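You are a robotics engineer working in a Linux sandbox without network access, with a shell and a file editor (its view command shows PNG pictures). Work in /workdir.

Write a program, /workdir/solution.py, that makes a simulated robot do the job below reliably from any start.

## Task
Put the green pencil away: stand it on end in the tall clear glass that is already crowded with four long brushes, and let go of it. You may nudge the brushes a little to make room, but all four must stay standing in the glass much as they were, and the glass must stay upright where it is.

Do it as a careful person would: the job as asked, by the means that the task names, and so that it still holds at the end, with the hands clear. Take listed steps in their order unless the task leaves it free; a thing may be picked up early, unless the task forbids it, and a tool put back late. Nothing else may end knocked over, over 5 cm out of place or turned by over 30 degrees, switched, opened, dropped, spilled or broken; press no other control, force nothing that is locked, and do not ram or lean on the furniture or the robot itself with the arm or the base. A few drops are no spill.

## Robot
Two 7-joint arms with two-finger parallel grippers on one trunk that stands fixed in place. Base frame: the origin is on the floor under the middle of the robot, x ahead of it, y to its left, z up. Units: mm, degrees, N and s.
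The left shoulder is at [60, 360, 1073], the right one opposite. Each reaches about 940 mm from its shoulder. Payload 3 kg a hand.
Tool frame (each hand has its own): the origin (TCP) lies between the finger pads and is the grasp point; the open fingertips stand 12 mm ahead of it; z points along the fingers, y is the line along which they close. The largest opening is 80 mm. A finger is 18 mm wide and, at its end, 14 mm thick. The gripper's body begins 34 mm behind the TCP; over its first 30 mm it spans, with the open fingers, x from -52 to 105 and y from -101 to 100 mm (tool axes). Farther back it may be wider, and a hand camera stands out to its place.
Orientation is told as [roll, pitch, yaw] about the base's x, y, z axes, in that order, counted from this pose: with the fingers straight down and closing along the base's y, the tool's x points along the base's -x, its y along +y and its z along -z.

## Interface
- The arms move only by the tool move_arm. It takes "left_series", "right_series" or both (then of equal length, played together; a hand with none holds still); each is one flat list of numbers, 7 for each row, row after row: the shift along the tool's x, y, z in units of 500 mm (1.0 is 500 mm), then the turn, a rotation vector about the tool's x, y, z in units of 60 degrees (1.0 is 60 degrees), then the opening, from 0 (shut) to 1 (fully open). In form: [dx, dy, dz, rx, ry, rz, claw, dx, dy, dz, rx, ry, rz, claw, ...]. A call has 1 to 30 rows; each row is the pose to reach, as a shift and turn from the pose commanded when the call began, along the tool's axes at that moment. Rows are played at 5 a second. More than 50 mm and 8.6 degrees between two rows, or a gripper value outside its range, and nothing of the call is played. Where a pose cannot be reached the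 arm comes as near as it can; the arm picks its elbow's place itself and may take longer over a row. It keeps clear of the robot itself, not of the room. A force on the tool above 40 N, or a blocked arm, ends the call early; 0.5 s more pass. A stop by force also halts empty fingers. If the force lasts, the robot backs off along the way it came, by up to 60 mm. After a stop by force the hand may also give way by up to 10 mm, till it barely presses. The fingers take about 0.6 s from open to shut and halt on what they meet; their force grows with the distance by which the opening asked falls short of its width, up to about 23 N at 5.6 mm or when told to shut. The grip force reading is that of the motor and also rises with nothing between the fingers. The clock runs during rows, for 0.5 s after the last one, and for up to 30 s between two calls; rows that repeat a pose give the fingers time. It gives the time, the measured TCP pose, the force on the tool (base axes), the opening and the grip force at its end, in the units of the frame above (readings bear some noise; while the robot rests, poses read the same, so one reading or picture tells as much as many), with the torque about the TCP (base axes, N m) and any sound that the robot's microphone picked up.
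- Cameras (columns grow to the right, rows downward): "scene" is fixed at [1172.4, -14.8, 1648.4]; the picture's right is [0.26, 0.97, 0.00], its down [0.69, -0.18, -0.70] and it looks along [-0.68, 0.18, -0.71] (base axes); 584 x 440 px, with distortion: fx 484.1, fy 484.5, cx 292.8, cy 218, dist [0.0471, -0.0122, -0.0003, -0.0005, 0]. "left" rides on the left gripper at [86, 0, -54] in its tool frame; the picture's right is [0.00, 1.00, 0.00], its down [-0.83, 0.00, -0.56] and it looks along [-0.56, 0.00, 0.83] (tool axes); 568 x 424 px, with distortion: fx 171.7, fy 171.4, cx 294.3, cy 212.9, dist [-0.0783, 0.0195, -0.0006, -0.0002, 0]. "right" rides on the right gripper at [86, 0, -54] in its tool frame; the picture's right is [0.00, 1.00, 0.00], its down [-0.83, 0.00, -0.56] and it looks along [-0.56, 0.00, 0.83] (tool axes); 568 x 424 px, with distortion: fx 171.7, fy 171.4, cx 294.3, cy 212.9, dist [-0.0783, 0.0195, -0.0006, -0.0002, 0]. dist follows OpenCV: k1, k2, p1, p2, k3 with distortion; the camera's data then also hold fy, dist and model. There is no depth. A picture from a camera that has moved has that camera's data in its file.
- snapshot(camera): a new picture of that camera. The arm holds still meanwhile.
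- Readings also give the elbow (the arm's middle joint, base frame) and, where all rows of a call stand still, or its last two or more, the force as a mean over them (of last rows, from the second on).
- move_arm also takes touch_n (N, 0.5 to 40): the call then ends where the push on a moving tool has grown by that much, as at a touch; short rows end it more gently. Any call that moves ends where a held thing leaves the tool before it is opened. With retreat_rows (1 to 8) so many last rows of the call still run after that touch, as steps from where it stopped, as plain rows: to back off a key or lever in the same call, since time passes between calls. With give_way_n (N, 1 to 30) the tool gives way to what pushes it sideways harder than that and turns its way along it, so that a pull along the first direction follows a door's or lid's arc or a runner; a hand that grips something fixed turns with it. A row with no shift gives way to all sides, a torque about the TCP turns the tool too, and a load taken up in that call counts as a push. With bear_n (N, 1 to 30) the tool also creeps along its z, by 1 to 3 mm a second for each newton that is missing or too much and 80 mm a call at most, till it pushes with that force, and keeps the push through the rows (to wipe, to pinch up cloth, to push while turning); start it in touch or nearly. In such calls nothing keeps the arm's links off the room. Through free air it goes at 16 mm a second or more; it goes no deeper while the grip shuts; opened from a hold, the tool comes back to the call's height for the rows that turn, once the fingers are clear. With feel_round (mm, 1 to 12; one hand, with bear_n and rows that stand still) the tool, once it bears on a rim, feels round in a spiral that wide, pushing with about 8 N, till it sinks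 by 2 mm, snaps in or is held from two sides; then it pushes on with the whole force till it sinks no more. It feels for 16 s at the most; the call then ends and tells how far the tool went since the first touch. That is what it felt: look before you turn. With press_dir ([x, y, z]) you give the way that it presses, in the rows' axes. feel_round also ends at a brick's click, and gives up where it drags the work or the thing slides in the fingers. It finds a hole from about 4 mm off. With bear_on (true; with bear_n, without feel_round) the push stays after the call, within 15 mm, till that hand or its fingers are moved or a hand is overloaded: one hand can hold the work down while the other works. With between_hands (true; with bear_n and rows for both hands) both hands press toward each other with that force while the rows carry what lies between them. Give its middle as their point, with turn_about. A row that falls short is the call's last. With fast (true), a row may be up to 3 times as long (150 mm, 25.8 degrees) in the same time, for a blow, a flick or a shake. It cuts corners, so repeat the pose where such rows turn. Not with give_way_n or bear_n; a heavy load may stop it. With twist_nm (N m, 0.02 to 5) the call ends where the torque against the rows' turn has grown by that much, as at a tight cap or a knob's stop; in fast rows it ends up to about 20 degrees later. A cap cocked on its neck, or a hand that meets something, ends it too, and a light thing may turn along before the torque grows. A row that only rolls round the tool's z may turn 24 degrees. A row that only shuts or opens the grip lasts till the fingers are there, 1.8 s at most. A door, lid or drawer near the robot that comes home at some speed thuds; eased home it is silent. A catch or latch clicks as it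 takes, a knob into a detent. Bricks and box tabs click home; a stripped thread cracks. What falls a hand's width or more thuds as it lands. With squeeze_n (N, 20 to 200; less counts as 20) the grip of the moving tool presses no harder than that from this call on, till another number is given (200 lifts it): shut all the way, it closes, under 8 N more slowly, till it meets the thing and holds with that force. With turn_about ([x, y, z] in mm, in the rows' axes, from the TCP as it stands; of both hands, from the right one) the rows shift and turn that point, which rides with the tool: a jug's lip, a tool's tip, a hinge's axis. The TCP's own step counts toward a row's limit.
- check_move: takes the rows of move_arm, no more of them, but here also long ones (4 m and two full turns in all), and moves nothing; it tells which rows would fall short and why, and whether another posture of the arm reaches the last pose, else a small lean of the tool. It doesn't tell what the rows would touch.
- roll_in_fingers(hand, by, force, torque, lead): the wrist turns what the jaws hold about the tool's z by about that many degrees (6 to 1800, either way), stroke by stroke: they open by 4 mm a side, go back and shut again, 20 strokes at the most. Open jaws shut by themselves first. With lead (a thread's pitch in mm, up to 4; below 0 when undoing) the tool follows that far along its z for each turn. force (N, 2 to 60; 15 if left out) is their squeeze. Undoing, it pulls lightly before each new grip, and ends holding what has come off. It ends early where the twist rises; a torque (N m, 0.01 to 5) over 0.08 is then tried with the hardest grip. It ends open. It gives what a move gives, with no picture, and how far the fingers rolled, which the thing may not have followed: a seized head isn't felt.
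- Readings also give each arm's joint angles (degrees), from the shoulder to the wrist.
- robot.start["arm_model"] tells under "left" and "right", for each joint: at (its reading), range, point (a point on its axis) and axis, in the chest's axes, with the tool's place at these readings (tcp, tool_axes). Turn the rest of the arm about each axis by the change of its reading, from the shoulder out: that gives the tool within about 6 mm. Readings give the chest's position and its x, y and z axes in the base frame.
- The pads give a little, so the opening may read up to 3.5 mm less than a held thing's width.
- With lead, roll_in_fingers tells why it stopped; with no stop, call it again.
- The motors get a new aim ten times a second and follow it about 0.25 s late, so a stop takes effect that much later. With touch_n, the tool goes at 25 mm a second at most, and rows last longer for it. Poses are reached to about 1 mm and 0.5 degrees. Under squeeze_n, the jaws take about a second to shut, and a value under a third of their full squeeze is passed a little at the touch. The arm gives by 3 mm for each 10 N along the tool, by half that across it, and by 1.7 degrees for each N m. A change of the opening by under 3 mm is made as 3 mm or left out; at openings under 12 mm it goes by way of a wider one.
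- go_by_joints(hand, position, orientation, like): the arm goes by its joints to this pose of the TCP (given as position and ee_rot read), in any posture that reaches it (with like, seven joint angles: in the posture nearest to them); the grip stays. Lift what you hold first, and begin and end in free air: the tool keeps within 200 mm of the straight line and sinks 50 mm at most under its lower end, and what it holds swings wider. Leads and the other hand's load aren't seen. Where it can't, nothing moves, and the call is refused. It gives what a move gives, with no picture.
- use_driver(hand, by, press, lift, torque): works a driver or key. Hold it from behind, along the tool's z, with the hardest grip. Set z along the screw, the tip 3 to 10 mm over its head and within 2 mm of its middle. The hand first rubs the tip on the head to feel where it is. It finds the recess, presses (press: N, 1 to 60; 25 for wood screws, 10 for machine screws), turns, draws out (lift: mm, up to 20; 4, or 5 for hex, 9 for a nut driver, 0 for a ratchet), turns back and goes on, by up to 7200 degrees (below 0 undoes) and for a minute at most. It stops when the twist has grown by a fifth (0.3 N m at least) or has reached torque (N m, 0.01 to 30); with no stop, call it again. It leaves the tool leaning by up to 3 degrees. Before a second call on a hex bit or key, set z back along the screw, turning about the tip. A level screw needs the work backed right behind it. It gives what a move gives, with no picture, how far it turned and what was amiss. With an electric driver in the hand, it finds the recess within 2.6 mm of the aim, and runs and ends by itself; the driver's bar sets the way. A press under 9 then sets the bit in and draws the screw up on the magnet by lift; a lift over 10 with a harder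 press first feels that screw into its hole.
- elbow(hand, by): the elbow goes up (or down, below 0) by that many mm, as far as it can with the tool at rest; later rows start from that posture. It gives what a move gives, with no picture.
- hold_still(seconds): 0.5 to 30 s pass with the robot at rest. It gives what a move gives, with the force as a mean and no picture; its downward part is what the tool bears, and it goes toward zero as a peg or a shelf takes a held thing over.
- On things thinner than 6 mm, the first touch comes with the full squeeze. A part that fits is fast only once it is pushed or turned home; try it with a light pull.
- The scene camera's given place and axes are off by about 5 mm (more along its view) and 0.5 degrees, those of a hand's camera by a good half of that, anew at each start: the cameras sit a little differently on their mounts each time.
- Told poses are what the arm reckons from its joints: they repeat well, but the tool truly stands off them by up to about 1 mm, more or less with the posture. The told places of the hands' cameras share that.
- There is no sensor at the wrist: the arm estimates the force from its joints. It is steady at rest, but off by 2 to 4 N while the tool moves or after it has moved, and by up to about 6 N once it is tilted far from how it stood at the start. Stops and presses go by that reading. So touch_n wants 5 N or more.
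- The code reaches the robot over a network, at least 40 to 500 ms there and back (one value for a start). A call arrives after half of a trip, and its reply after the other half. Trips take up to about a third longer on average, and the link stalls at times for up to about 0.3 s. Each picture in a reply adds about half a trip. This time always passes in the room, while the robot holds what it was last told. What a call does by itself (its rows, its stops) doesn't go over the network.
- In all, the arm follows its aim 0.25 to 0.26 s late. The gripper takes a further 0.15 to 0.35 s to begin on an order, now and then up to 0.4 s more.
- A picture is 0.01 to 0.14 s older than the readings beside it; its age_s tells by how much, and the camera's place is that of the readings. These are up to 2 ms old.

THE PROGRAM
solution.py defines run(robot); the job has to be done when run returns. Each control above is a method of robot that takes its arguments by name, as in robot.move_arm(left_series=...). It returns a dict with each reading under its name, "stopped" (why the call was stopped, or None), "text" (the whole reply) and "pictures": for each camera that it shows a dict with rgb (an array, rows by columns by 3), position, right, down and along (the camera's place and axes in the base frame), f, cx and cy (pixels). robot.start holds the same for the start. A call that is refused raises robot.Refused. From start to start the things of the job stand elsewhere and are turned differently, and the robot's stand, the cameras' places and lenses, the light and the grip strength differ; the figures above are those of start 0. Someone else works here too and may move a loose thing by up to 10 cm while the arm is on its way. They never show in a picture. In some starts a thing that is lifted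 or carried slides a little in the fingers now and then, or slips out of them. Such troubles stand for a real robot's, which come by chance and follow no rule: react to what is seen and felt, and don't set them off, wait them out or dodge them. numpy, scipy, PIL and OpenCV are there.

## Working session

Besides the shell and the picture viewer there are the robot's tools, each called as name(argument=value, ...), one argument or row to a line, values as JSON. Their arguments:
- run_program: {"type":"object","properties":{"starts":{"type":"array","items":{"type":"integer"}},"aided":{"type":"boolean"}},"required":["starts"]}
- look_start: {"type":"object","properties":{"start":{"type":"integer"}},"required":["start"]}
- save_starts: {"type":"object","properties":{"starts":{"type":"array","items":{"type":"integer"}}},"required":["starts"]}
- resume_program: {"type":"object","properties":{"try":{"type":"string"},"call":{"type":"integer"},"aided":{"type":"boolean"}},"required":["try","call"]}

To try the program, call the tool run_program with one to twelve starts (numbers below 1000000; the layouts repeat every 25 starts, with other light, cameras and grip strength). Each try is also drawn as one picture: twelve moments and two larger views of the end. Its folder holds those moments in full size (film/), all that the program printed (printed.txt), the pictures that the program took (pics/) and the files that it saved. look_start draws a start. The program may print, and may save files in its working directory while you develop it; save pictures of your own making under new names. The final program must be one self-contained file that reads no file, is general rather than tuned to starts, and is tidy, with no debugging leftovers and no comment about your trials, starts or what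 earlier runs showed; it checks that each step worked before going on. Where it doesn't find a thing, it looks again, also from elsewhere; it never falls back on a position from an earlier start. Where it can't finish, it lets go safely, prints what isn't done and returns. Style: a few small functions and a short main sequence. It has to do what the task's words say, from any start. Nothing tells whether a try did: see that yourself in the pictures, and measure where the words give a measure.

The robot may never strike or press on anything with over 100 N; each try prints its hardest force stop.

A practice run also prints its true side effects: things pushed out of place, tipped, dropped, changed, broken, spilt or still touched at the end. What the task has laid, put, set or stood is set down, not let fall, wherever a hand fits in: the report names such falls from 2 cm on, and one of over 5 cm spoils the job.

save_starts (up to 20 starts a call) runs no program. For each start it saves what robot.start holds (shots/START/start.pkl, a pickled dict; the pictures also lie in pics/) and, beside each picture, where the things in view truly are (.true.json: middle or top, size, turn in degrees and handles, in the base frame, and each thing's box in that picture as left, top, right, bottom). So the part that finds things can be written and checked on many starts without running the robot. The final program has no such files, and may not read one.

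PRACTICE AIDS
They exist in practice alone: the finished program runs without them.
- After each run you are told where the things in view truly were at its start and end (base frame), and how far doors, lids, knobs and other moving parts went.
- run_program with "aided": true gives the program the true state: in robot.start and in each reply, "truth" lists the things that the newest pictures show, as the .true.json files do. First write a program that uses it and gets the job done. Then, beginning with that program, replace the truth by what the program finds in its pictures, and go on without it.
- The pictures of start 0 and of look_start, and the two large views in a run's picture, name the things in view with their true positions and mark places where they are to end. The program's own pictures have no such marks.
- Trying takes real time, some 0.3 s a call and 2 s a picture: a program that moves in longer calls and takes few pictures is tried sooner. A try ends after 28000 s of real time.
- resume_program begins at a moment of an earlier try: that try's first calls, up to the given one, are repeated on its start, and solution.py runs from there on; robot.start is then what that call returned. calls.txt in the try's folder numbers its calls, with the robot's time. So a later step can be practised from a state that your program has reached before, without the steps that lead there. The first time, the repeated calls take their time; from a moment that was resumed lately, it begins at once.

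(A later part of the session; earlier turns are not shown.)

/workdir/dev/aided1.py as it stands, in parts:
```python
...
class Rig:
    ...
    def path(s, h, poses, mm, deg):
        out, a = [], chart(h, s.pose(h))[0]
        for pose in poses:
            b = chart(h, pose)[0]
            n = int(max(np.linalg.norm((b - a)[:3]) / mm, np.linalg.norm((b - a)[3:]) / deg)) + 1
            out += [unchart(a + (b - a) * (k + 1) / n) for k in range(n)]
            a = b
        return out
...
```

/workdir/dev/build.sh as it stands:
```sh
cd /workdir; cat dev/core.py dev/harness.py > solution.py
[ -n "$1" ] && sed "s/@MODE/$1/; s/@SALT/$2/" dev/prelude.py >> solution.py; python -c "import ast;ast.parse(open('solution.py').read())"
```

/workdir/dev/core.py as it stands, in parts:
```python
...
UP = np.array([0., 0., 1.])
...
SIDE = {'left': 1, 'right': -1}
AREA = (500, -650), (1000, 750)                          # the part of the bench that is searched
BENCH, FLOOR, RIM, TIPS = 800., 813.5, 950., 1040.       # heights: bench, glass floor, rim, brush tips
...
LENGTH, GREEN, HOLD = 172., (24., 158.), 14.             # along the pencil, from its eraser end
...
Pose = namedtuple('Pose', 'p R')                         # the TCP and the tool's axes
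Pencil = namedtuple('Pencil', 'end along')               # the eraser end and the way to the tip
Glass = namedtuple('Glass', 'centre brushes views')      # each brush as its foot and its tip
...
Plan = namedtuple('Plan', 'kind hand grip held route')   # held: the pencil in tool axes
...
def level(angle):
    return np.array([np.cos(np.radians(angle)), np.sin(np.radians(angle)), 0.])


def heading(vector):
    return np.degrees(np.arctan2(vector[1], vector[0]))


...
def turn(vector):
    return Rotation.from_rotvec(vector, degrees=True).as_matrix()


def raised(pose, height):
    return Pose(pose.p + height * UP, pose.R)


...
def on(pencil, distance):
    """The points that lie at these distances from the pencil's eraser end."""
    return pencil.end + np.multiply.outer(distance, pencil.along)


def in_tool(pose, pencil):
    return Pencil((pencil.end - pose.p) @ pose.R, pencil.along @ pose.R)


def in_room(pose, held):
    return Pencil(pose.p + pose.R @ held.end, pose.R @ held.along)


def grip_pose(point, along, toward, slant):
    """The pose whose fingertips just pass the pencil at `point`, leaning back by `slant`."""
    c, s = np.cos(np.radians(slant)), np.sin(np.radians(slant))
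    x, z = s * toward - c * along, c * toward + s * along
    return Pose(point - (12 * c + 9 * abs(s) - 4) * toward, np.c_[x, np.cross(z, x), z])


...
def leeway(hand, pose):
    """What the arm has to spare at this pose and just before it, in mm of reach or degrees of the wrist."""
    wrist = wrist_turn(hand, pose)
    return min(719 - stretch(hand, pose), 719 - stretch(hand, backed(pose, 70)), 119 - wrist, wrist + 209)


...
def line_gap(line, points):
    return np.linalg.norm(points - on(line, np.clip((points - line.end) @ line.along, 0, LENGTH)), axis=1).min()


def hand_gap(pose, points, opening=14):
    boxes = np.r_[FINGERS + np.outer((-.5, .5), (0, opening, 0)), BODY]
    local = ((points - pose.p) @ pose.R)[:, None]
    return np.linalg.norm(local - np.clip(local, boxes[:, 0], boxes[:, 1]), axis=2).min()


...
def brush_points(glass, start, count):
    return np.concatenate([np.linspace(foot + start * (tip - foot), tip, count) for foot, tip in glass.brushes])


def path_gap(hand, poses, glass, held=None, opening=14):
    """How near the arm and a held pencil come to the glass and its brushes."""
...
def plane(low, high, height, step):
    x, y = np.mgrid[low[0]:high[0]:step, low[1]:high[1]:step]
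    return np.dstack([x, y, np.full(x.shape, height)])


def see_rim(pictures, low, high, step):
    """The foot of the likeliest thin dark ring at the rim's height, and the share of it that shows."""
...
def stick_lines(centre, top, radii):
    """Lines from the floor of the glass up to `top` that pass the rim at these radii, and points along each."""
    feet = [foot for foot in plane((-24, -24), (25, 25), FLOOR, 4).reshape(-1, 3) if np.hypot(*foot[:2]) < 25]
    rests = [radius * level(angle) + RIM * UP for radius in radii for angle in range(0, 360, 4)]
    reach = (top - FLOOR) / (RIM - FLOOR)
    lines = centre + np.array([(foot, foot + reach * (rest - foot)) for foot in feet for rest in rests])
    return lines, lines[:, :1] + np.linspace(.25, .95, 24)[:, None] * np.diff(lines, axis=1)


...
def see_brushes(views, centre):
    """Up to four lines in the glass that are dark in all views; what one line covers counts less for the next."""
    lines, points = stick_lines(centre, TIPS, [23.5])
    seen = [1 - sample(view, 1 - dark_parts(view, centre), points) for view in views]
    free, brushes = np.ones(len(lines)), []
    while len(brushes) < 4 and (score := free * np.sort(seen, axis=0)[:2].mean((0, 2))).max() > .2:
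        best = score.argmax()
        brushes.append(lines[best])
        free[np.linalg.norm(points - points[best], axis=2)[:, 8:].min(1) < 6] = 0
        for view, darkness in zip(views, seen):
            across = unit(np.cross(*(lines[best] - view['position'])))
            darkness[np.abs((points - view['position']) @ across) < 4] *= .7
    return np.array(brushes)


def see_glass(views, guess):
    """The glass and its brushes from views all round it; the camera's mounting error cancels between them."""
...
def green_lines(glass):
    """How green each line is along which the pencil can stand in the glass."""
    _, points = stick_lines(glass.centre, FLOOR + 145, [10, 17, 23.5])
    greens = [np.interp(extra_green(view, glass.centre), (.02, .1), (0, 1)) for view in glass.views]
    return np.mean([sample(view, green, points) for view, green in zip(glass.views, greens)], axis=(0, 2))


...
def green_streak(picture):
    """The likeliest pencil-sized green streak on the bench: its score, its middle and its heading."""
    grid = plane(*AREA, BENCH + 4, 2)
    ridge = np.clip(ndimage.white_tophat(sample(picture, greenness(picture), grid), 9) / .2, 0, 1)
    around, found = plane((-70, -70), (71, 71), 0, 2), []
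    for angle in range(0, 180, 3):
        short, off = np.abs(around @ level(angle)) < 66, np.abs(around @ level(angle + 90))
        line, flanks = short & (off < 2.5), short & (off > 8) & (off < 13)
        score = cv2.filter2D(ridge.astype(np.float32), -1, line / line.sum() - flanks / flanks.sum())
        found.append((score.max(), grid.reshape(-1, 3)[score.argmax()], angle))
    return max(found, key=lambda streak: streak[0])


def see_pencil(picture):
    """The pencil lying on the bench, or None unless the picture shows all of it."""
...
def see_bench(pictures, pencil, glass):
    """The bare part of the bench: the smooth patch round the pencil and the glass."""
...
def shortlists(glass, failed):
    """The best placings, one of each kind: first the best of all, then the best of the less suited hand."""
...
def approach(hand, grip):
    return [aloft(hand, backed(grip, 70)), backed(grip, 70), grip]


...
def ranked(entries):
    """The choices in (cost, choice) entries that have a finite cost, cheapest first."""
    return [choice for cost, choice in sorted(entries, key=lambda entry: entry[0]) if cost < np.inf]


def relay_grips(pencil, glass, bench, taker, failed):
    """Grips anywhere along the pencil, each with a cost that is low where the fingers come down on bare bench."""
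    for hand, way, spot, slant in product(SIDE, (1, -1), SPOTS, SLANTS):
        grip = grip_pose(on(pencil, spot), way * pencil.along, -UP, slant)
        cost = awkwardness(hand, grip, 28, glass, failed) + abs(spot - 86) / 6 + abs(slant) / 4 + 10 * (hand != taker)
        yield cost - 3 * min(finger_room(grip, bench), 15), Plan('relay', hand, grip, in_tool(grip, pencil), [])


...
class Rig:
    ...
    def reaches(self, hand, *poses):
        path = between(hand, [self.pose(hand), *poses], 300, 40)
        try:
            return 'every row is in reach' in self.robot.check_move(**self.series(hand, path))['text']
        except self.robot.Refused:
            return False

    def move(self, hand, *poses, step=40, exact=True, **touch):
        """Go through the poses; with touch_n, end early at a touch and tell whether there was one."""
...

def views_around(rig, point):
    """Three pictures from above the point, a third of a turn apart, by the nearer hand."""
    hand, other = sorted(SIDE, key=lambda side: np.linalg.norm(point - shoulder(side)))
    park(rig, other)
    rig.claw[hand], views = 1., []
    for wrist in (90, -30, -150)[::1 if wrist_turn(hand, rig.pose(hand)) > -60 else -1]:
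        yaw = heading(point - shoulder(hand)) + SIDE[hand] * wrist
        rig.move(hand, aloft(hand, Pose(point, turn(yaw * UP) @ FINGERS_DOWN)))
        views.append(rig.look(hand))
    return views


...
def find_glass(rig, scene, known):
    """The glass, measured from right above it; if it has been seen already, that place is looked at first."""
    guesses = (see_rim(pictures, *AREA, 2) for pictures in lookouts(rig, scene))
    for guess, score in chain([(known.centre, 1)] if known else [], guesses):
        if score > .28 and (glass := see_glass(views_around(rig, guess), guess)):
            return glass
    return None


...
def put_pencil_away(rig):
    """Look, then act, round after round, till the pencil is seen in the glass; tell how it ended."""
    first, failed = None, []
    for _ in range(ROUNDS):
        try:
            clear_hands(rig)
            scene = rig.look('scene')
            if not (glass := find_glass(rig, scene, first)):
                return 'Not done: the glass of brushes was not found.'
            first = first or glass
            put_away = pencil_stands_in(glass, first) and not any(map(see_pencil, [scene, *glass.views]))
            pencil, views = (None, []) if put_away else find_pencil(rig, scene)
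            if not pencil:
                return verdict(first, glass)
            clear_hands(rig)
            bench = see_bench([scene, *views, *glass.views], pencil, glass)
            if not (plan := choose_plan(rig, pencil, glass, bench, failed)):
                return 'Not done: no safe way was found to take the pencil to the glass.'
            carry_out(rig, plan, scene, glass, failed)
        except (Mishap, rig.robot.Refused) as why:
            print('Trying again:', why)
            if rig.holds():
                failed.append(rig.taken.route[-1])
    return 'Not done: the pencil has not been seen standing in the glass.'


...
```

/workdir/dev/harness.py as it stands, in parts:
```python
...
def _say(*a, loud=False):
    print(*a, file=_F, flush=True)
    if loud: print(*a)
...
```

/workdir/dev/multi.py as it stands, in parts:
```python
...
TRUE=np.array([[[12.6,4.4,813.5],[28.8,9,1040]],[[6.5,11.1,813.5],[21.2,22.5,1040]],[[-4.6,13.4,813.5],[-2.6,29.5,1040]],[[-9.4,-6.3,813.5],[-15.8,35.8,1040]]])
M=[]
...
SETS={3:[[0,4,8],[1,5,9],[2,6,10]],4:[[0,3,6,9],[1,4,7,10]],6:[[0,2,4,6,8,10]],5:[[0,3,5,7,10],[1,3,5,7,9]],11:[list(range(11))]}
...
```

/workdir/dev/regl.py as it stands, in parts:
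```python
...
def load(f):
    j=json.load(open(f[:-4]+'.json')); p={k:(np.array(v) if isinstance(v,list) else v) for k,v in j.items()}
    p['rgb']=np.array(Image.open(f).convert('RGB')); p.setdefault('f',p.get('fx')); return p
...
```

```bash
cd /workdir; python3 - <<'EOF'
s=open('dev/core.py').read()
def rep(a,b):
    global s
    assert s.count(a)==1,(a,s.count(a)); s=s.replace(a,b)
rep("np.linspace(.25, .95, 24)[:, None]","np.linspace(.1, .95, 28)[:, None]")
rep('''"""Up to four lines in the glass that are dark in all views; what one line covers counts less for the next."""''',
    '''"""Up to four lines in the glass that are dark in the views; what one line covers counts less for the next."""''')
rep("free * np.sort(seen, axis=0)[:2].mean((0, 2))","free * np.mean(seen, axis=(0, 2))")
rep("axis=2)[:, 8:].min(1) < 6]","axis=2)[:, 10:].min(1) < 6]")
rep("@ across) < 4] *= .7","@ across) < 3] *= .7")
rep('''def views_around(rig, point):
    """Three pictures from above the point, a third of a turn apart, by the nearer hand."""''','''def views_around(rig, point, count=3):
    """Pictures from above the point, spread evenly round it, by the nearer hand."""''')
rep("for wrist in (90, -30, -150)[::1 if","for wrist in (np.arange(count)[::-1] * 360 / count - 230 + 180 / count)[::1 if")
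rep("see_glass(views_around(rig, guess), guess)","see_glass(views_around(rig, guess, 6), guess)")
rep("see_bench([scene, *views, *glass.views], pencil, glass)","see_bench([scene, *views, *glass.views[::2]], pencil, glass)")
open('dev/core.py','w').write(s)
EOF
cat > dev/sliptimes.py <<'EOF'
import glob,re,numpy as np
rows=[];carry=[]
for d in sorted(sum((glob.glob(f'runs/{n:03d}_*') for n in (43,44,45,46,47,49,50,51,53)),[])):
    C=[(float(l.split()[1]),l.split()[3]) for l in open(d+'/calls.txt')]
    P=open(d+'/printed.txt').read(); n=P.count('slipped')
    if not n: continue
    out=[]
    for i in range(1,len(C)):
        if C[i][1]=='move_arm' and C[i][0]-C[i-1][0]>10.5:
            j=i+1; seq=[]
            while j<len(C) and not (C[j][1]=='snapshot' and C[j-1][1]=='go_by_joints' and C[j+2][1]=='snapshot' if j+2<len(C) else True):
                seq.append((C[j][1][0],round(C[j][0]-C[j-1][0],1))); j+=1
            out.append(' '.join(f'{a if a!="m" else ""}{b}' for a,b in seq))
    print(d,n,P.strip().splitlines()[-1][:20])
    for o in out: print('      ',o)
EOF
python3 dev/sliptimes.py | head -230
```

```text
runs/043_start401 1 Done: the pencil sta
       2.6 2.5 1.3 1.5 2.6 2.4 2.8 g3.3
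       2.4 2.7 g3.1
       2.6 2.7 1.4 5.7 1.6 2.8 2.4 2.8 g4.2
       2.5 2.7 1.9 2.3 1.8 g2.7
       2.7 2.3 1.9 4.2 2.6 s0.4 1.7 g2.3 s0.4 4.2 7.0 2.3 2.1 1.9 2.4 g3.2
runs/043_start404 2 Done: the pencil sta
       2.5 2.3 1.4 2.3 3.2 g4.1
       2.5 2.2 1.3 2.0 2.4 g3.1
       2.6 2.2 1.5 3.3 2.6 2.3 2.6 g3.2
       2.6 2.2 1.9 4.7 2.5 s0.4 g2.6 s0.3 2.7 6.9 2.4 2.0 2.0 2.3 g4.2
runs/043_start405 1 Done: the pencil sta
       2.5 2.3 1.2 2.5 2.4 g3.2
       2.6 2.2 2.3 2.6 g3.0
       2.6 2.4 1.9 3.0 2.5 s0.3 g2.5 s0.3 3.7 6.9 2.4 2.2 1.9 2.2 g3.1
runs/043_start407 2 Done: the pencil sta
       2.1 2.3 1.2 2.1 g2.2
       2.3 2.2 1.7 2.7 1.4 g2.2
       2.2 2.0 1.6 4.3 2.2 s0.1 g2.1 s0.1 3.1 6.6 2.1 2.0 1.7 2.0 g3.5
runs/044_start413 1 Done: the pencil sta
       2.2 2.2 2.0 2.4 g2.8
       2.2 2.6 2.4 g3.0
       2.2 1.8 1.0 2.0 2.4 1.8 2.4 g2.8
       2.4 2.1 1.5 2.0 g2.3
       2.3 2.0 1.6 4.0 2.3 s0.1 1.2 g1.9 s0.1 4.9 6.7 2.4 2.0 1.8 2.0 g2.6
runs/044_start415 3 Done: the pencil sta
       2.4 2.0 1.6 2.4 1.2 g3.8
       2.3 2.0 1.9 2.0 g4.2
       2.5 2.0 1.0 1.4 2.3 2.1 2.5 g2.9
       2.3 2.4 1.4 2.2 g3.8
       2.4 2.0 1.6 2.9 2.2 s0.1 g2.1 s0.1 3.6 6.7 2.3 2.2 1.8 2.0 g3.5
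runs/044_start417 3 Done: the pencil sta
       2.4 2.0 1.2 2.6 2.3 2.0 2.4 g2.6
       2.4 2.1 1.6 1.6 1.4 g4.0
       2.4 2.0 1.6 1.6 1.4 g4.2
       2.4 2.0 1.5 1.9 g4.2
       2.3 1.9 1.6 2.4 2.2 s0.1 1.1 g1.9 s0.1 3.3 6.7 2.0 2.0 1.6 2.2 g3.4
runs/044_start419 1 Done: the pencil sta
       2.6 2.4 1.5 2.7 2.6 2.2 2.8 g2.6
       2.8 2.3 1.8 2.4 g4.1
       2.6 2.4 2.0 5.8 5.7 2.5 s0.5 1.7 g2.3 s0.5 5.8 7.1 2.3 2.4 2.1 2.4 g3.1
runs/045_start440 1 Done: the pencil sta
       2.3 2.0 2.0 2.3 g3.3
       2.4 2.0 1.6 1.9 g3.3
       2.3 2.0 1.6 3.3 2.2 s0.0 g2.2 s0.0 3.5 6.6 2.1 1.9 1.6 2.0 g3.5
runs/045_start445 2 Done: the pencil sta
       2.3 2.0 1.1 5.4 1.3 2.2 2.1 2.4 g3.6
       2.4 2.0 2.1 2.4 g2.8
       2.3 2.3 1.2 2.2 g2.7
       2.3 2.2 1.3 2.8 g2.8
       2.4 2.0 1.7 5.4 2.8 2.3 s0.1 1.3 g1.9 s0.2 3.6 6.7 2.2 2.1 1.8 2.1 g3.7
runs/046_start449 1 Done: the pencil sta
       2.7 2.3 1.3 3.7 2.6 2.3 2.8 g3.1
       2.6 2.6 2.1 2.3 g2.9
       2.7 2.5 2.1 5.0 2.6 s0.5 g2.5 s0.5 3.7 7.1 2.1 2.3 1.9 2.4 g3.3
runs/046_start450 7 Done: the pencil sta
       2.3 2.2 1.7 1.6 1.9 g2.2
       2.4 2.1 1.7 3.9 1.4 g3.2
       2.3 2.0 1.8 2.1 g2.9
       2.3 2.1 1.7 1.5 1.6 g3.2
       2.3 2.2 1.8 2.0 g3.3
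       2.4 2.1 1.5 2.1 g3.4
       2.5 2.2 1.7 3.0 g4.0
       2.5 2.1 1.1 2.7 2.2 c0.1 2.9 2.3 2.1 2.5 g3.1
       2.4 2.0 1.1 2.6 2.6 2.1 2.5 g2.3
       2.4 2.1 1.8 3.0 2.3 s0.2 1.3 g1.9 s0.2 4.8 6.9 2.1 1.9 1.7 2.1 g3.5
runs/047_start456 2 Done: the pencil sta
       2.3 2.2 1.0 2.4 2.3 2.0 2.5 g2.6
       2.0 2.0 1.2 2.0 g2.9
       2.4 2.4 1.7 1.5 1.9 g2.7
       2.2 2.3 1.6 5.4 3.4 2.2 s0.1 1.1 g2.0 s0.1 2.6 6.7 2.0 2.0 1.6 2.0 g3.4
runs/047_start457 5 Done: the pencil sta
       2.6 2.4 1.7 2.3 g2.5
       2.8 2.3 1.6 2.3 g2.5
       2.4 2.3 1.9 5.6 1.3 g4.4
       2.6 2.2 1.2 5.8 1.1 2.5 2.3 2.6 g3.5
       2.4 2.3 1.9 5.4 g4.4
       2.5 2.2 1.3 2.4 2.4 g3.2
       2.6 2.3 1.9 3.4 2.6 s0.4 g2.3 s0.4 3.4 6.8 2.2 2.2 1.9 2.3 g3.8
runs/047_start459 3 Done: the pencil sta
       2.3 2.4 1.1 2.1 2.4 g3.3
       2.2 2.2 1.1 1.4 0.6 2.3 g2.3
       2.3 2.1 2.0 2.1 g3.9
       2.3 2.0 1.8 2.8 2.3 s0.2 g2.1 s0.2 2.9 6.9 2.1 2.1 1.7 2.2 g3.4
runs/049_start463 1 Done: the pencil sta
       3.0 2.1 1.0 2.7 2.2 g2.8
       2.9 2.0 1.2 1.4 3.0 2.0 2.4 g2.9
       3.2 2.0 1.6 4.0 2.2 s0.1 g2.2 s0.1 4.7 6.6 2.3 1.8 1.6 2.1 g2.7
runs/049_start465 1 Done: the pencil sta
       3.2 2.3 1.9 3.6 2.6 s0.5 g2.5 c0.4 2.6 1.5 g4.1
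       3.4 2.5 1.5 2.8 3.1 2.3 2.8 g2.6
       3.4 2.5 1.9 3.4 2.5 s0.4 g2.5 s0.4 4.1 6.9 3.1 2.3 2.2 2.4 g4.1
runs/049_start468 1 Done: the pencil sta
       3.6 2.3 2.2 2.4 g3.4
       3.3 2.4 2.1 3.8 2.6 s0.4 1.8 g2.3 s0.6 4.0 7.1 3.1 2.5 2.1 2.5 g3.1
runs/049_start470 10 Done: the pencil sta
       3.2 2.3 1.4 5.6 1.5 3.1 2.2 2.7 g3.8
       3.1 2.4 1.6 2.3 g2.9
       3.3 2.3 1.8 3.9 1.5 g2.3
       3.1 2.4 1.8 2.2 g2.3
       3.3 2.3 1.5 2.3 g2.0
       3.3 2.2 1.9 4.9 1.6 g4.4 g1.4
       3.3 2.5 1.3 1.7 2.5 g3.0
       3.1 2.3 1.2 2.0 2.4 g3.1
       3.3 2.3 1.2 2.1 3.4 2.1 2.8 g3.1
       3.3 2.3 2.0 3.4 2.5 s0.4 g2.4 s0.3 2.6 g3.9
       3.2 2.3 1.2 3.1 3.2 2.2 2.7 g3.1
       3.3 2.2 1.8 2.2 g3.8
       3.0 2.3 1.8 2.3 g3.9
       3.4 2.4 1.9 3.5 2.4 s0.4 g2.4 s0.4 3.9 6.9 2.9 2.0 2.2 2.5 g3.5
runs/049_start471 2 Done: the pencil sta
       3.1 2.0 2.2 2.5 g4.0
       3.1 2.1 1.1 2.2 3.1 2.1 2.5 g2.8
       2.9 2.1 1.9 2.1 g2.8
       3.0 2.2 1.8 2.2 g3.3
       3.1 2.3 1.7 5.5 0.9 2.3 s0.2 1.4 g2.0 s0.3 2.8 6.9 2.6 1.9 1.7 2.1 g2.9
runs/050_start477 2 Done: the pencil sta
       3.1 2.0 1.0 1.7 2.8 2.0 2.4 g2.8
       3.1 2.0 1.8 2.0 g2.8
       3.0 2.2 1.7 2.0 g2.8
       3.1 2.0 1.6 3.8 2.4 s0.1 g2.2 s0.1 4.0 6.6 2.1 2.0 1.7 2.0 g2.9
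runs/050_start480 1 Done: the pencil sta
       2.6 2.0 1.0 5.3 4.6 2.8 1.7 2.4 g3.7
       2.9 1.9 1.6 1.4 1.8 g2.4
       2.9 2.1 1.6 5.3 1.4 2.2 s0.0 1.2 g1.8 s0.0 2.3 6.6 2.4 1.9 1.6 1.9 g3.7
runs/051_start481 3 Done: the pencil sta
       2.8 2.0 1.0 2.4 3.0 2.0 2.4 g2.7
       3.2 2.1 1.9 2.0 g2.9
       2.9 2.8 1.8 2.0 g2.8
       2.7 2.0 1.8 3.8 1.3 g2.5
       3.0 2.0 1.6 4.0 2.3 s0.1 1.2 g1.9 s0.1 2.5 6.6 2.5 2.0 1.6 2.0 g3.3
runs/053_start487 1 Done: the pencil sta
       2.9 1.9 2.0 2.3 g3.3
       2.9 2.0 0.9 0.7 2.3 g2.4
       3.1 1.9 1.0 1.9 2.4 2.0 2.3 g2.8
       2.9 1.9 1.6 5.2 2.1 s0.1 1.1 g2.0 s0.1 2.0 6.6 2.6 1.7 1.7 2.0 g3.7
runs/053_start489 1 Done: the pencil sta
       2.9 2.2 1.1 2.2 g4.0
       2.9 1.9 1.6 2.8 2.1 s0.1 g2.0 s0.1 3.2 6.6 2.4 2.0 1.5 2.0 g3.3
runs/053_start494 4 Not done: the pencil
       2.8 2.1 1.2 2.3 3.2 2.0 2.5 g2.3
       2.9 2.3 1.6 1.7 1.8 g3.1
       3.0 2.0 1.6 2.0 g3.2
       3.2 2.1 1.3 2.1 g3.2
       3.3 2.0 1.7 5.5 3.3 g2.9
runs/053_start495 2 Done: the pencil sta
       3.3 2.1 1.7 2.3 g3.1
       3.2 2.1 1.8 3.1 2.4 s0.3 g2.4 s0.3 2.7 g3.4
       3.2 2.1 1.4 2.9 3.2 2.1 2.6 g3.0
       3.4 2.3 1.8 3.4 2.5 s0.3 1.4 g2.1 s0.2 3.8 6.8 3.1 2.0 1.9 2.2 g3.7
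runs/053_start496 1 Done: the pencil sta
       2.8 2.0 1.0 3.0 2.8 2.0 2.4 g2.9
       2.8 2.0 1.6 2.6 1.1 g2.0
       2.7 2.0 1.0 1.6 2.8 2.1 2.4 g2.5
       3.1 2.4 1.6 3.8 2.2 s0.1 1.3 g2.0 s0.0 2.9 6.7 2.8 1.8 1.6 2.0 g2.6
runs/053_start498 1 Done: the pencil sta
       3.1 2.1 1.2 1.7 3.5 1.8 2.5 g3.3
       3.2 2.1 2.1 2.4 g3.3
       3.1 2.0 1.1 2.3 3.0 2.1 2.5 g3.6
       3.2 2.1 1.4 2.0 g3.7
       3.0 2.0 1.9 5.5 3.0 2.5 s0.1 1.4 g2.0 s0.2 3.4 6.8 2.3 1.9 1.7 2.1 g3.1
```

```bash
cd /workdir; python3 - <<'EOF'
s=open('dev/core.py').read()
def rep(a,b):
    global s
    assert s.count(a)==1,(a,s.count(a)); s=s.replace(a,b)
rep('''def views_around(rig, point, count=3):
    """Pictures from above the point, spread evenly round it, by the nearer hand."""''','''def views_around(rig, point, step=120):
    """Pictures from above the point, so many degrees apart all round it, by the nearer hand."""''')
rep("for wrist in (np.arange(count)[::-1] * 360 / count - 230 + 180 / count)[::1 if","for wrist in range(100, -260, -step)[::1 if")
rep("views_around(rig, guess, 6)","views_around(rig, guess, 60)")
rep("AREA = (500, -650), (1000, 750)","AREA = (500, -650), (1120, 750)")
open('dev/core.py','w').write(s)
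EOF
cat > dev/areachk.py <<'EOF'
import sys,glob,numpy as np
sys.path.insert(0,'/workdir/dev')
import core
from core import *
from regl import load
np.set_printoptions(suppress=True,precision=0,linewidth=200)
runs=sorted(sum((glob.glob(f'runs/{n:03d}_*') for n in (43,44,45,46,47,49,50,51,53)),[]))[int(sys.argv[1])::2]
n=0
for d in runs:
    fs=sorted(glob.glob(d+'/pics/*_scene.png'))
    for f in (fs[1],fs[-1]):
        p=load(f); out=[]
        for hi in (1000,1120):
            core.AREA=((500,-650),(hi,750))
            g,gs=see_rim([p],*core.AREA,2); s,m,a=green_streak(p); out.append((g,gs,m,s))
        (g0,gs0,m0,s0),(g1,gs1,m1,s1)=out; n+=1
        if np.linalg.norm(g0-g1)>5: print(f,'GLASS',g0,round(gs0,2),g1,round(gs1,2),flush=True)
        if np.linalg.norm(m0-m1)>30 and s1>.5: print(f,'pencil',m0,round(float(s0),2),m1,round(float(s1),2),'whole' if see_pencil(p) else '',flush=True)
print(n)
EOF
(timeout 570 python3 dev/areachk.py 0 > /tmp/a.txt 2>&1 &); timeout 570 python3 dev/areachk.py 1 > /tmp/b.txt 2>&1; sleep 8; cat /tmp/a.txt /tmp/b.txt
```

```text
runs/043_start404/pics/003_scene.png GLASS [646.  78.   0.] 0.33 [1048.  -68.    0.] 0.44
runs/043_start404/pics/252_scene.png GLASS [944. 692.   0.] 0.34 [1048.  -68.    0.] 0.43
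runs/043_start410/pics/111_scene.png GLASS [812. 258.   0.] 0.35 [1072.  724.    0.] 0.43
runs/044_start420/pics/108_scene.png GLASS [ 566. -282.    0.] 0.3 [1088.   -4.    0.] 0.31
runs/046_start453/pics/003_scene.png GLASS [638.   8.   0.] 0.29 [1004.  198.    0.] 0.42
runs/046_start453/pics/105_scene.png GLASS [636.  10.   0.] 0.33 [1004.  198.    0.] 0.4
runs/050_start477/pics/135_scene.png GLASS [776. 232.   0.] 0.33 [1058.  680.    0.] 0.33
86
runs/043_start407/pics/101_scene.png pencil [814. 378. 804.] 0.6 [1040.  560.  804.] 0.78 
runs/043_start411/pics/049_scene.png pencil [614. 240. 804.] 0.34 [1032.  470.  804.] 0.52 
runs/047_start458/pics/107_scene.png GLASS [808. 292.   0.] 0.34 [1046.  516.    0.] 0.43
runs/050_start478/pics/075_scene.png GLASS [ 548. -384.    0.] 0.29 [1080. -126.    0.] 0.35
86
```

```bash
cd /workdir; python3 - <<'EOF'
s=open('dev/core.py').read()
def rep(a,b):
    global s
    assert s.count(a)==1,(a,s.count(a)); s=s.replace(a,b)
rep("AREA = (500, -650), (1120, 750)                          # the part of the bench that is searched\n",
    "AREA = (500, -650), (1000, 750)                          # the part of the bench that is in reach\n"
    "PENCIL_AREA = (500, -650), (1120, 750)                   # where the pencil may lie with an end in reach\n")
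rep("grid = plane(*AREA, BENCH + 4, 2)","grid = plane(*PENCIL_AREA, BENCH + 4, 2)")
open('dev/core.py','w').write(s)
EOF
cat dev/prelude.py; cat > dev/room.py <<'EOF'
import sys
sys.path.insert(0,'/workdir/dev')
from multi import *
for e in M[int(sys.argv[1])::2]:
    g=see_glass([e['views'][i] for i in SETS[6][0]],e['guess'])
    true=Glass(g.centre,g.centre+TRUE@turn(e['yaw']*UP).T,[])
    pts=brush_points(true,0,60); out=[]
    for opts in shortlists(g,[]):
        rr=[];gg=[]
        for o in opts:
            held=in_tool(grip_pose(np.array([HOLD,0,0.]),np.array([1.,0,0]),-UP,o.slant),Pencil(np.zeros(3),np.array([1.,0,0])))
            rr.append(line_gap(in_room(o.seat,held),pts)-7); gg.append(min(hand_gap(raised(o.seat,h),brush_points(true,.65,12)) for h in range(0,120,10)))
        out.append(f'{opts[0].hand[0]} n{len(opts):2d} room {rr[0]:4.1f} min {min(rr):4.1f} gap {gg[0]:4.1f} min {min(gg):4.1f}')
    print(f"{e['layout']:2d}",e['name'][-9:],len(g.brushes),' | '.join(out),flush=True)
EOF
(timeout 570 python3 dev/room.py 0 > /tmp/a.txt 2>&1 &); timeout 570 python3 dev/room.py 1 > /tmp/b.txt 2>&1; sleep 8; cat /tmp/a.txt /tmp/b.txt | sort -n
```

```text
# ======== practice only: first lay the pencil in an awkward place, then drag it ========
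MODE, SALT = '@MODE', @SALT
_choose, _done, _drags = choose_plan, [], []
def choose_plan(rig, pencil, glass, bench, failed):
    if MODE == 'drag' or _done and np.linalg.norm(_done[-1].end - pencil.end) < 30 or len(_done) > 2:
        _done[:] = [Pencil(np.zeros(3), UP)] * 3
        if len(_drags) < (3 if MODE == 'drag' else 2):
            for plan in ranked(drag_plans(pencil, glass, bench, failed))[:40]:
                if rig.reaches(plan.hand, *approach(plan.hand, plan.grip), *plan.route):
                    d = plan.route[0].p - plan.grip.p; _drags.append(1)
                    _say('PRELUDE drag', plan.hand, 'slant', round(-np.degrees(np.arcsin(plan.grip.R[2, 0]))), 'by', d[:2], 'rel', round(wrap(heading(d) - heading(pencil.along))), 'spot', round((plan.grip.p - pencil.end) @ pencil.along), loud=True); return plan
        return _choose(rig, pencil, glass, bench, failed) if SALT % 2 else None
    r = np.random.default_rng(SALT + int(glass.centre[0] / 20))
    grips = ranked(relay_grips(pencil, glass, bench, 'left', []))
    for _ in range(300):
        c = glass.centre + r.uniform(42, 80) * level(r.uniform(0, 360)) + 804 * UP
        if MODE == 'far': c[:2] = r.uniform(840, 900), r.uniform(-250, 250)
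        a = r.uniform(0, 360); lie = Pencil(c - 86 * level(a), level(a))
        if c[0] < bench.edge + 40 or line_gap(lie, glass.centre[None] + 804 * UP) < 42 or on(lie, np.array([0, 172]))[:, 0].max() > bench.edge + 325: continue
        for _, hand, grip, held, _ in grips:
            axes = turn((a - heading(grip.R @ held.along)) * UP) @ grip.R; lay = Pose(lie.end - axes @ held.end, axes)
            if leeway(hand, lay) > 7 and path_gap(hand, approach(hand, lay), glass, held, 28) > 6:
                plan = Plan('relay', hand, grip, held, [raised(grip, 30), *approach(hand, grip)[1::-1], *approach(hand, lay)[:2], raised(lay, 30), lay])
                if path_gap(hand, plan.route, glass, held) > 6 and rig.reaches(hand, *approach(hand, grip), *plan.route):
                    _done.append(lie); _say('PRELUDE to', c[:2], round(a), 'slant', round(-np.degrees(np.arcsin(grip.R[2, 0]))), loud=True); return plan
    return _choose(rig, pencil, glass, bench, failed)
 0 _start400 4 l n15 room  5.5 min  4.0 gap 23.4 min 15.8
 1 _start401 4 l n14 room  7.1 min  4.8 gap 21.0 min 14.5 | r n 6 room  7.1 min  5.1 gap 19.0 min 18.8
 2 _start302 4 l n12 room  6.6 min  6.6 gap 21.4 min 15.8 | r n10 room  6.6 min  4.2 gap 18.5 min 16.5
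 2 _start402 4 l n12 room  6.6 min  6.6 gap 21.4 min 15.8 | r n 9 room  6.6 min  6.6 gap 16.8 min 15.8
 3 _start403 4 l n19 room  6.9 min  2.4 gap 18.1 min 15.7 | r n 6 room  6.9 min  6.9 gap 19.1 min 18.0
 4 _start404 4 l n 6 room  3.1 min  3.1 gap 14.6 min 12.1 | r n 6 room -0.3 min -1.4 gap 11.3 min  7.2
 5 _start405 4 r n 8 room  6.9 min  6.9 gap 19.0 min 16.6 | l n 3 room  0.2 min  0.2 gap 14.8 min  7.8
 6 _start406 4 l n15 room  6.9 min  3.4 gap 18.3 min 17.7 | r n 6 room  6.9 min  6.9 gap 20.9 min 18.3
 7 _start407 4 l n 7 room  7.1 min  4.8 gap 19.0 min 16.8
 8 _start483 4 l n 7 room  6.3 min  4.1 gap 18.4 min 17.4
 9 _start409 4 r n 9 room  6.3 min  6.3 gap 17.8 min 17.8 | l n 3 room  2.6 min  2.6 gap 14.1 min 14.1
10 _start410 4 l n12 room  7.0 min  3.5 gap 17.9 min 17.9
11 _start411 4 l n12 room  7.1 min  7.1 gap 17.3 min 17.3 | r n 6 room  7.1 min  7.1 gap 18.2 min 18.2
11 _start486 4 l n14 room  7.1 min  3.5 gap 18.0 min 18.0 | r n 5 room  7.1 min  4.2 gap 19.0 min 19.0
12 _start462 4 r n 9 room  5.1 min  5.1 gap 17.9 min 17.0 | l n 5 room  7.2 min  3.9 gap 15.9 min 15.9
13 _start488 4 l n 6 room  6.3 min  2.7 gap 15.0 min 15.0 | r n 4 room  6.3 min  1.9 gap 16.8 min 16.8
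14 _start414 4 l n15 room  6.9 min  5.7 gap 18.1 min 18.1 | r n 6 room  3.1 min  2.4 gap 16.4 min 16.4
15 _start415 4 l n 7 room  5.0 min  5.0 gap 18.4 min 17.2
16 7_start16 4 l n 6 room  4.0 min  2.0 gap 17.4 min 15.2 | r n 5 room  2.0 min  2.0 gap 16.4 min 14.9
16 9_start91 4 l n 6 room  4.0 min  2.0 gap 17.4 min 15.2 | r n 5 room  2.0 min  2.0 gap 16.4 min 14.9
16 _start416 4 l n 6 room  4.0 min  2.0 gap 17.4 min 15.2 | r n 5 room  2.0 min  2.0 gap 16.4 min 14.9
16 _start466 4 l n 6 room  4.0 min  2.0 gap 17.4 min 15.2 | r n 5 room  2.0 min  2.0 gap 16.4 min 14.9
16 _start491 4 l n 6 room  4.0 min  2.0 gap 17.4 min 15.2 | r n 5 room  2.0 min  2.0 gap 16.4 min 14.9
17 _start417 4 l n 6 room  5.5 min  5.5 gap 22.6 min 21.0
17 _start442 4 l n 7 room  5.5 min  3.1 gap 22.6 min 16.6
17 _start492 4 l n 6 room  5.5 min  5.5 gap 22.6 min 21.0
18 _start493 4 l n15 room  6.3 min  2.7 gap 17.2 min 17.0 | r n13 room  6.3 min  2.7 gap 24.9 min 17.3
19 _start444 4 r n18 room  6.3 min  4.3 gap 21.3 min 18.4 | l n 6 room  6.3 min  6.3 gap 20.5 min 19.6
19 _start494 4 r n18 room  6.3 min  4.4 gap 21.3 min 18.2 | l n 6 room  6.3 min  6.3 gap 20.5 min 19.6
20 _start420 4 l n19 room  6.2 min  2.6 gap 18.2 min 16.5
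21 9_start46 4 l n12 room  6.9 min  3.6 gap 15.7 min 15.0 | r n 6 room  6.9 min  6.9 gap 21.9 min 19.1
21 _start446 4 l n12 room  6.9 min  3.6 gap 18.4 min 16.1 | r n 6 room  6.9 min  6.9 gap 21.9 min 19.1
21 _start496 4 l n12 room  6.9 min  3.6 gap 18.4 min 16.1 | r n 6 room  6.9 min  6.9 gap 21.9 min 19.1
22 _start422 4 l n 5 room  2.8 min  2.8 gap 18.4 min 16.1 | r n 2 room  0.1 min  0.1 gap  1.6 min  0.5
23 7_start48 4 l n12 room  6.6 min  5.9 gap 19.9 min 17.4 | r n 6 room  6.6 min  5.9 gap 19.6 min 18.7
24 _start449 4 l n15 room  7.1 min  3.6 gap 18.3 min 17.8 | r n 6 room  7.1 min  5.5 gap 19.5 min 18.9
```

```bash
cd /workdir; cat > dev/standmargin.py <<'EOF'
import sys,pickle,numpy as np
sys.path.insert(0,'/workdir/dev')
import core,core_v12
from core import Glass
S=pickle.load(open('/workdir/dev/brushset.pkl','rb'))
names={}
for e in S: names.setdefault(e['name'],[]).append(e)
P=[];N=[]
for n,es in names.items():
    if len(es)<2: continue
    g=[Glass(e['centre'],None,e['views']) for e in es]
    v=[(m.green_lines(g[1])-m.green_lines(g[0])).max() for m in (core_v12,core)]
    (P if es[1]['last'] else N).append((*v,n))
for L,t in ((P,'pos'),(N,'neg')):
    L.sort(key=lambda r:r[1]); print(t,len(L))
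    for r in (L[:8] if t=='pos' else L): print('  %.2f %.2f %s'%r)
EOF
timeout 570 python3 dev/standmargin.py
```

```text
pos 117
  0.28 0.24 runs/049_start468
  0.33 0.30 runs/050_start477
  0.34 0.31 runs/046_start452
  0.32 0.31 runs/033_start301
  0.37 0.33 runs/043_start401
  0.34 0.34 runs/043_start408
  0.35 0.36 runs/032_start91
  0.36 0.36 runs/033_start308
neg 4
  0.00 0.00 runs/033_start300
  0.00 0.00 runs/033_start304
  0.05 0.04 runs/029_start16
  0.08 0.06 runs/053_start494
```

```bash
cd /workdir; cat > dev/standneg.py <<'EOF'
import sys,glob,numpy as np
sys.path.insert(0,'/workdir/dev')
import core
from regl import load
G={0:(641,468,-169),1:(737,202,-31),2:(770,231,-22),3:(758,225,-80),4:(772,92,114),5:(762,-93,46),6:(784,171,-89),7:(859,238,-94),8:(810,282,36),9:(707,-29,51),10:(808,255,-105),11:(697,195,-106),12:(782,-84,-2),13:(741,231,65),14:(684,270,-140),15:(881,269,-123),16:(891,-44,-173),17:(933,221,-109),18:(741,278,-55),19:(738,-170,-130),20:(769,325,-69),21:(894,66,-80),22:(774,191,123),23:(801,46,-57),24:(791,50,-109)}
core.see_brushes=lambda v,c:np.zeros((4,2,3))
def looks(d):
    fs=sorted(glob.glob(d+'/pics/*.png'))[3:]
    return [fs[i:i+4] for i,f in enumerate(fs) if 'scene' in f and len(fs[i+1:i+4])==3 and all('scene' not in g for g in fs[i+1:i+4])]
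N=[]
for d in sorted(sum((glob.glob(f'runs/{n:03d}_*') for n in (43,44,45,46,47,49,50,51,53)),[]))[int(sys.argv[1])::2]:
    s=int(d.split('start')[1]); x,y,a=G[s%25]; L=looks(d); g0=None
    for l in L[:-1]:
        g=core.see_glass([load(f) for f in l[1:]],np.array([x,y,0.]))
        if g is None or np.linalg.norm(g.centre[:2]-(x,y))>8: continue
        v=core.green_lines(g)
        if g0 is None: g0=v
        else: N.append((round(float((v-g0).max()),2),l[0]))
N.sort(reverse=True); print(len(N)); [print(n) for n in N[:8]]
EOF
(timeout 570 python3 dev/standneg.py 0 > /tmp/a.txt 2>&1 &); timeout 570 python3 dev/standneg.py 1 > /tmp/b.txt 2>&1; sleep 15; cat /tmp/a.txt /tmp/b.txt
```

```text
74
(0.16, 'runs/045_start445/pics/070_scene.png')
(0.14, 'runs/045_start445/pics/098_scene.png')
(0.13, 'runs/046_start453/pics/056_scene.png')
(0.12, 'runs/047_start457/pics/152_scene.png')
(0.12, 'runs/045_start445/pics/123_scene.png')
(0.1, 'runs/053_start489/pics/032_scene.png')
(0.1, 'runs/049_start471/pics/036_scene.png')
(0.09, 'runs/047_start457/pics/092_scene.png')
101
(0.12, 'runs/045_start448/pics/106_scene.png')
(0.09, 'runs/050_start480/pics/049_scene.png')
(0.09, 'runs/044_start419/pics/042_scene.png')
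(0.09, 'runs/044_start417/pics/122_scene.png')
(0.08, 'runs/044_start417/pics/068_scene.png')
(0.07, 'runs/050_start478/pics/032_scene.png')
(0.07, 'runs/044_start419/pics/071_scene.png')
(0.06, 'runs/053_start494/pics/095_scene.png')
```

```bash
cd /workdir; awk 'length>120' dev/core.py; cp dev/core.py dev/core_v14.py; cp dev/core.py solution.py; md5sum solution.py; diff dev/core_v13.py dev/core_v14.py
```

```text
da30ebef03463f55a50d269f8470f4e4  solution.py
18c18,19
< AREA = (500, -650), (1000, 750)                          # the part of the bench that is searched
---
> AREA = (500, -650), (1000, 750)                          # the part of the bench that is in reach
> PENCIL_AREA = (500, -650), (1120, 750)                   # where the pencil may lie with an end in reach
235c236
<     return lines, lines[:, :1] + np.linspace(.25, .95, 24)[:, None] * np.diff(lines, axis=1)
---
>     return lines, lines[:, :1] + np.linspace(.1, .95, 28)[:, None] * np.diff(lines, axis=1)
251c252
<     """Up to four lines in the glass that are dark in all views; what one line covers counts less for the next."""
---
>     """Up to four lines in the glass that are dark in the views; what one line covers counts less for the next."""
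255c256
<     while len(brushes) < 4 and (score := free * np.sort(seen, axis=0)[:2].mean((0, 2))).max() > .2:
---
>     while len(brushes) < 4 and (score := free * np.mean(seen, axis=(0, 2))).max() > .2:
258c259
<         free[np.linalg.norm(points - points[best], axis=2)[:, 8:].min(1) < 6] = 0
---
>         free[np.linalg.norm(points - points[best], axis=2)[:, 10:].min(1) < 6] = 0
261c262
<             darkness[np.abs((points - view['position']) @ across) < 4] *= .7
---
>             darkness[np.abs((points - view['position']) @ across) < 3] *= .7
291c292
<     grid = plane(*AREA, BENCH + 4, 2)
---
>     grid = plane(*PENCIL_AREA, BENCH + 4, 2)
587,588c588,589
< def views_around(rig, point):
<     """Three pictures from above the point, a third of a turn apart, by the nearer hand."""
---
> def views_around(rig, point, step=120):
>     """Pictures from above the point, so many degrees apart all round it, by the nearer hand."""
592c593
<     for wrist in (90, -30, -150)[::1 if wrist_turn(hand, rig.pose(hand)) > -60 else -1]:
---
>     for wrist in range(100, -260, -step)[::1 if wrist_turn(hand, rig.pose(hand)) > -60 else -1]:
610c611
<         if score > .28 and (glass := see_glass(views_around(rig, guess), guess)):
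---
>         if score > .28 and (glass := see_glass(views_around(rig, guess, 60), guess)):
795c796
<             bench = see_bench([scene, *views, *glass.views], pencil, glass)
---
>             bench = see_bench([scene, *views, *glass.views[::2]], pencil, glass)
```

run_program(
  starts=[493,494,491,466],
)

```text
start 493: the program ran to its end; ended at 126 s after 55 calls; force stops 0; side effects: none; picture: runs/063_start493/film.png
truly, at the start (base frame, mm): pencil middle [697.0, -104.0, 804.0], turned -113.0 degrees; tall glass middle [741.0, 278.0, 875.0], turned -55.0 degrees; art brush middle [758.0, 265.0, 926.0], turned -36.0 degrees; art brush middle [763.0, 276.0, 926.0], turned -5.0 degrees; art brush middle [757.0, 293.0, 926.0], turned 43.0 degrees; art brush middle [745.0, 297.0, 924.0], turned 40.0 degrees
truly, at the end (base frame, mm): pencil middle [732.0, 262.0, 900.0], turned 60.0 degrees; tall glass middle [741.0, 278.0, 875.0], turned -55.0 degrees; art brush middle [758.0, 265.0, 926.0], turned -36.0 degrees; art brush middle [763.0, 276.0, 926.0], turned -5.0 degrees; art brush middle [757.0, 293.0, 926.0], turned 43.0 degrees; art brush middle [745.0, 297.0, 924.0], turned 40.0 degrees
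truly, parts that move: engraver emergency stop slides from 0 (shut) to 6 (open) mm: 0 at the start, 0 to 0 on the way, 0 at the end
Done: the pencil stands in the glass, and the brushes are as they were.

start 494: the program ran to its end; ended at 280 s after 118 calls; force stops 0; side effects: none; picture: runs/063_start494/film.png
truly, at the start (base frame, mm): pencil middle [719.0, -295.0, 804.0], turned -135.0 degrees; tall glass middle [738.0, -170.0, 875.0], turned -130.0 degrees; art brush middle [730.0, -189.0, 926.0], turned -111.0 degrees; art brush middle [742.0, -191.0, 926.0], turned -80.0 degrees; art brush middle [757.0, -182.0, 926.0], turned -32.0 degrees; art brush middle [758.0, -169.0, 924.0], turned -35.0 degrees
truly, at the end (base frame, mm): pencil middle [722.0, -159.0, 900.0], turned -47.0 degrees; tall glass middle [738.0, -170.0, 875.0], turned -130.0 degrees; art brush middle [730.0, -189.0, 926.0], turned -111.0 degrees; art brush middle [742.0, -191.0, 926.0], turned -80.0 degrees; art brush middle [757.0, -182.0, 926.0], turned -32.0 degrees; art brush middle [758.0, -169.0, 924.0], turned -35.0 degrees
Trying again: the pencil has slipped out of the fingers
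Done: the pencil stands in the glass, and the brushes are as they were.

start 491: the program ran to its end; ended at 200 s after 88 calls; force stops 0; side effects: none; picture: runs/063_start491/film.png
truly, at the start (base frame, mm): pencil middle [795.0, -154.0, 804.0], turned 92.0 degrees; tall glass middle [891.0, -44.0, 875.0], turned -173.0 degrees; art brush middle [872.0, -53.0, 926.0], turned -154.0 degrees; art brush middle [879.0, -62.0, 926.0], turned -123.0 degrees; art brush middle [897.0, -65.0, 926.0], turned -75.0 degrees; art brush middle [906.0, -57.0, 924.0], turned -78.0 degrees; eraser middle [759.0, -250.0, 806.0], turned -90.0 degrees
truly, at the end (base frame, mm): pencil middle [883.0, -31.0, 899.0], turned -67.0 degrees; tall glass middle [891.0, -44.0, 875.0], turned -172.0 degrees; art brush middle [872.0, -53.0, 926.0], turned -154.0 degrees; art brush middle [879.0, -62.0, 926.0], turned -123.0 degrees; art brush middle [897.0, -65.0, 926.0], turned -75.0 degrees; art brush middle [906.0, -57.0, 924.0], turned -78.0 degrees
Done: the pencil stands in the glass, and the brushes are as they were.

start 466: the program ran to its end; ended at 418 s after 188 calls; force stops 0; side effects: none; picture: runs/063_start466/film.png
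truly, at the start (base frame, mm): pencil middle [795.0, -154.0, 804.0], turned 92.0 degrees; tall glass middle [891.0, -44.0, 875.0], turned -173.0 degrees; art brush middle [872.0, -53.0, 926.0], turned -154.0 degrees; art brush middle [879.0, -62.0, 926.0], turned -123.0 degrees; art brush middle [897.0, -65.0, 926.0], turned -75.0 degrees; art brush middle [906.0, -57.0, 924.0], turned -78.0 degrees
truly, at the end (base frame, mm): pencil middle [886.0, -28.0, 899.0], turned -68.0 degrees; tall glass middle [891.0, -44.0, 875.0], turned -173.0 degrees; art brush middle [872.0, -53.0, 926.0], turned -154.0 degrees; art brush middle [879.0, -62.0, 926.0], turned -123.0 degrees; art brush middle [897.0, -65.0, 926.0], turned -75.0 degrees; art brush middle [906.0, -57.0, 924.0], turned -78.0 degrees
Trying again: the fingers did not shut on the pencil
Done: the pencil stands in the glass, and the brushes are as they were.
```

```bash
cd /workdir; cat > dev/prelude_board.py <<'EOF'

# ======== practice only: first lay the pencil far back, partly on the model board ========
_choose, _done = choose_plan, []
def choose_plan(rig, pencil, glass, bench, failed):
    if len(_done) or False:
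        return _choose(rig, pencil, glass, bench, failed)
    r = np.random.default_rng(@SALT + int(glass.centre[0]))
    grips = [g for g in ranked(relay_grips(pencil, glass, bench, 'right', [])) if g.hand == 'right' and abs((g.grip.p - pencil.end) @ pencil.along - 86) > 45 and abs(g.grip.R[2, 0]) > .3]
    for _ in range(60):
        near = np.array([min(bench.edge + r.uniform(255, 290), 945), r.uniform(-330, -230), 816.]); a = r.uniform(-20, 20)
        for _, hand, grip, held, _ in grips:
            flip = (grip.p - pencil.end) @ pencil.along > 86
            lie = Pencil(near + 172 * level(a), -level(a)) if flip else Pencil(near, level(a))
            axes = turn((heading(lie.along) - heading(grip.R @ held.along)) * UP) @ grip.R; lay = Pose(lie.end - axes @ held.end, axes)
            if leeway(hand, lay) > 7 and path_gap(hand, approach(hand, lay), glass, held, 28) > 15:
                plan = Plan('relay', hand, grip, held, [raised(grip, 30), *approach(hand, grip)[1::-1], *approach(hand, lay)[:2], raised(lay, 30), lay])
                if path_gap(hand, plan.route, glass, held) > 15 and rig.reaches(hand, *approach(hand, grip), *plan.route):
                    _done.append(lie); _say('PRELUDE edge', bench.edge, 'to', on(lie, 86), round(heading(lie.along)), loud=True); return plan
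    _say('PRELUDE none', loud=True)
    return None
_lay = lay_down
def lay_down(rig, hand, route):
    if route[-1].p[2] > 818 and len(_done) == 1:
        _done.append(0); rig.move(hand, *route[:-1], raised(route[-1], 18)); rig.move(hand, raised(route[-1], 1), step=2, touch_n=5); return rig.grip(hand, 24)
    return _lay(rig, hand, route)
EOF
cat dev/core.py dev/harness.py > solution.py; sed 's/@SALT/1/' dev/prelude_board.py >> solution.py; python3 -c "import ast;ast.parse(open('solution.py').read())"
```

```text
(no output)
```

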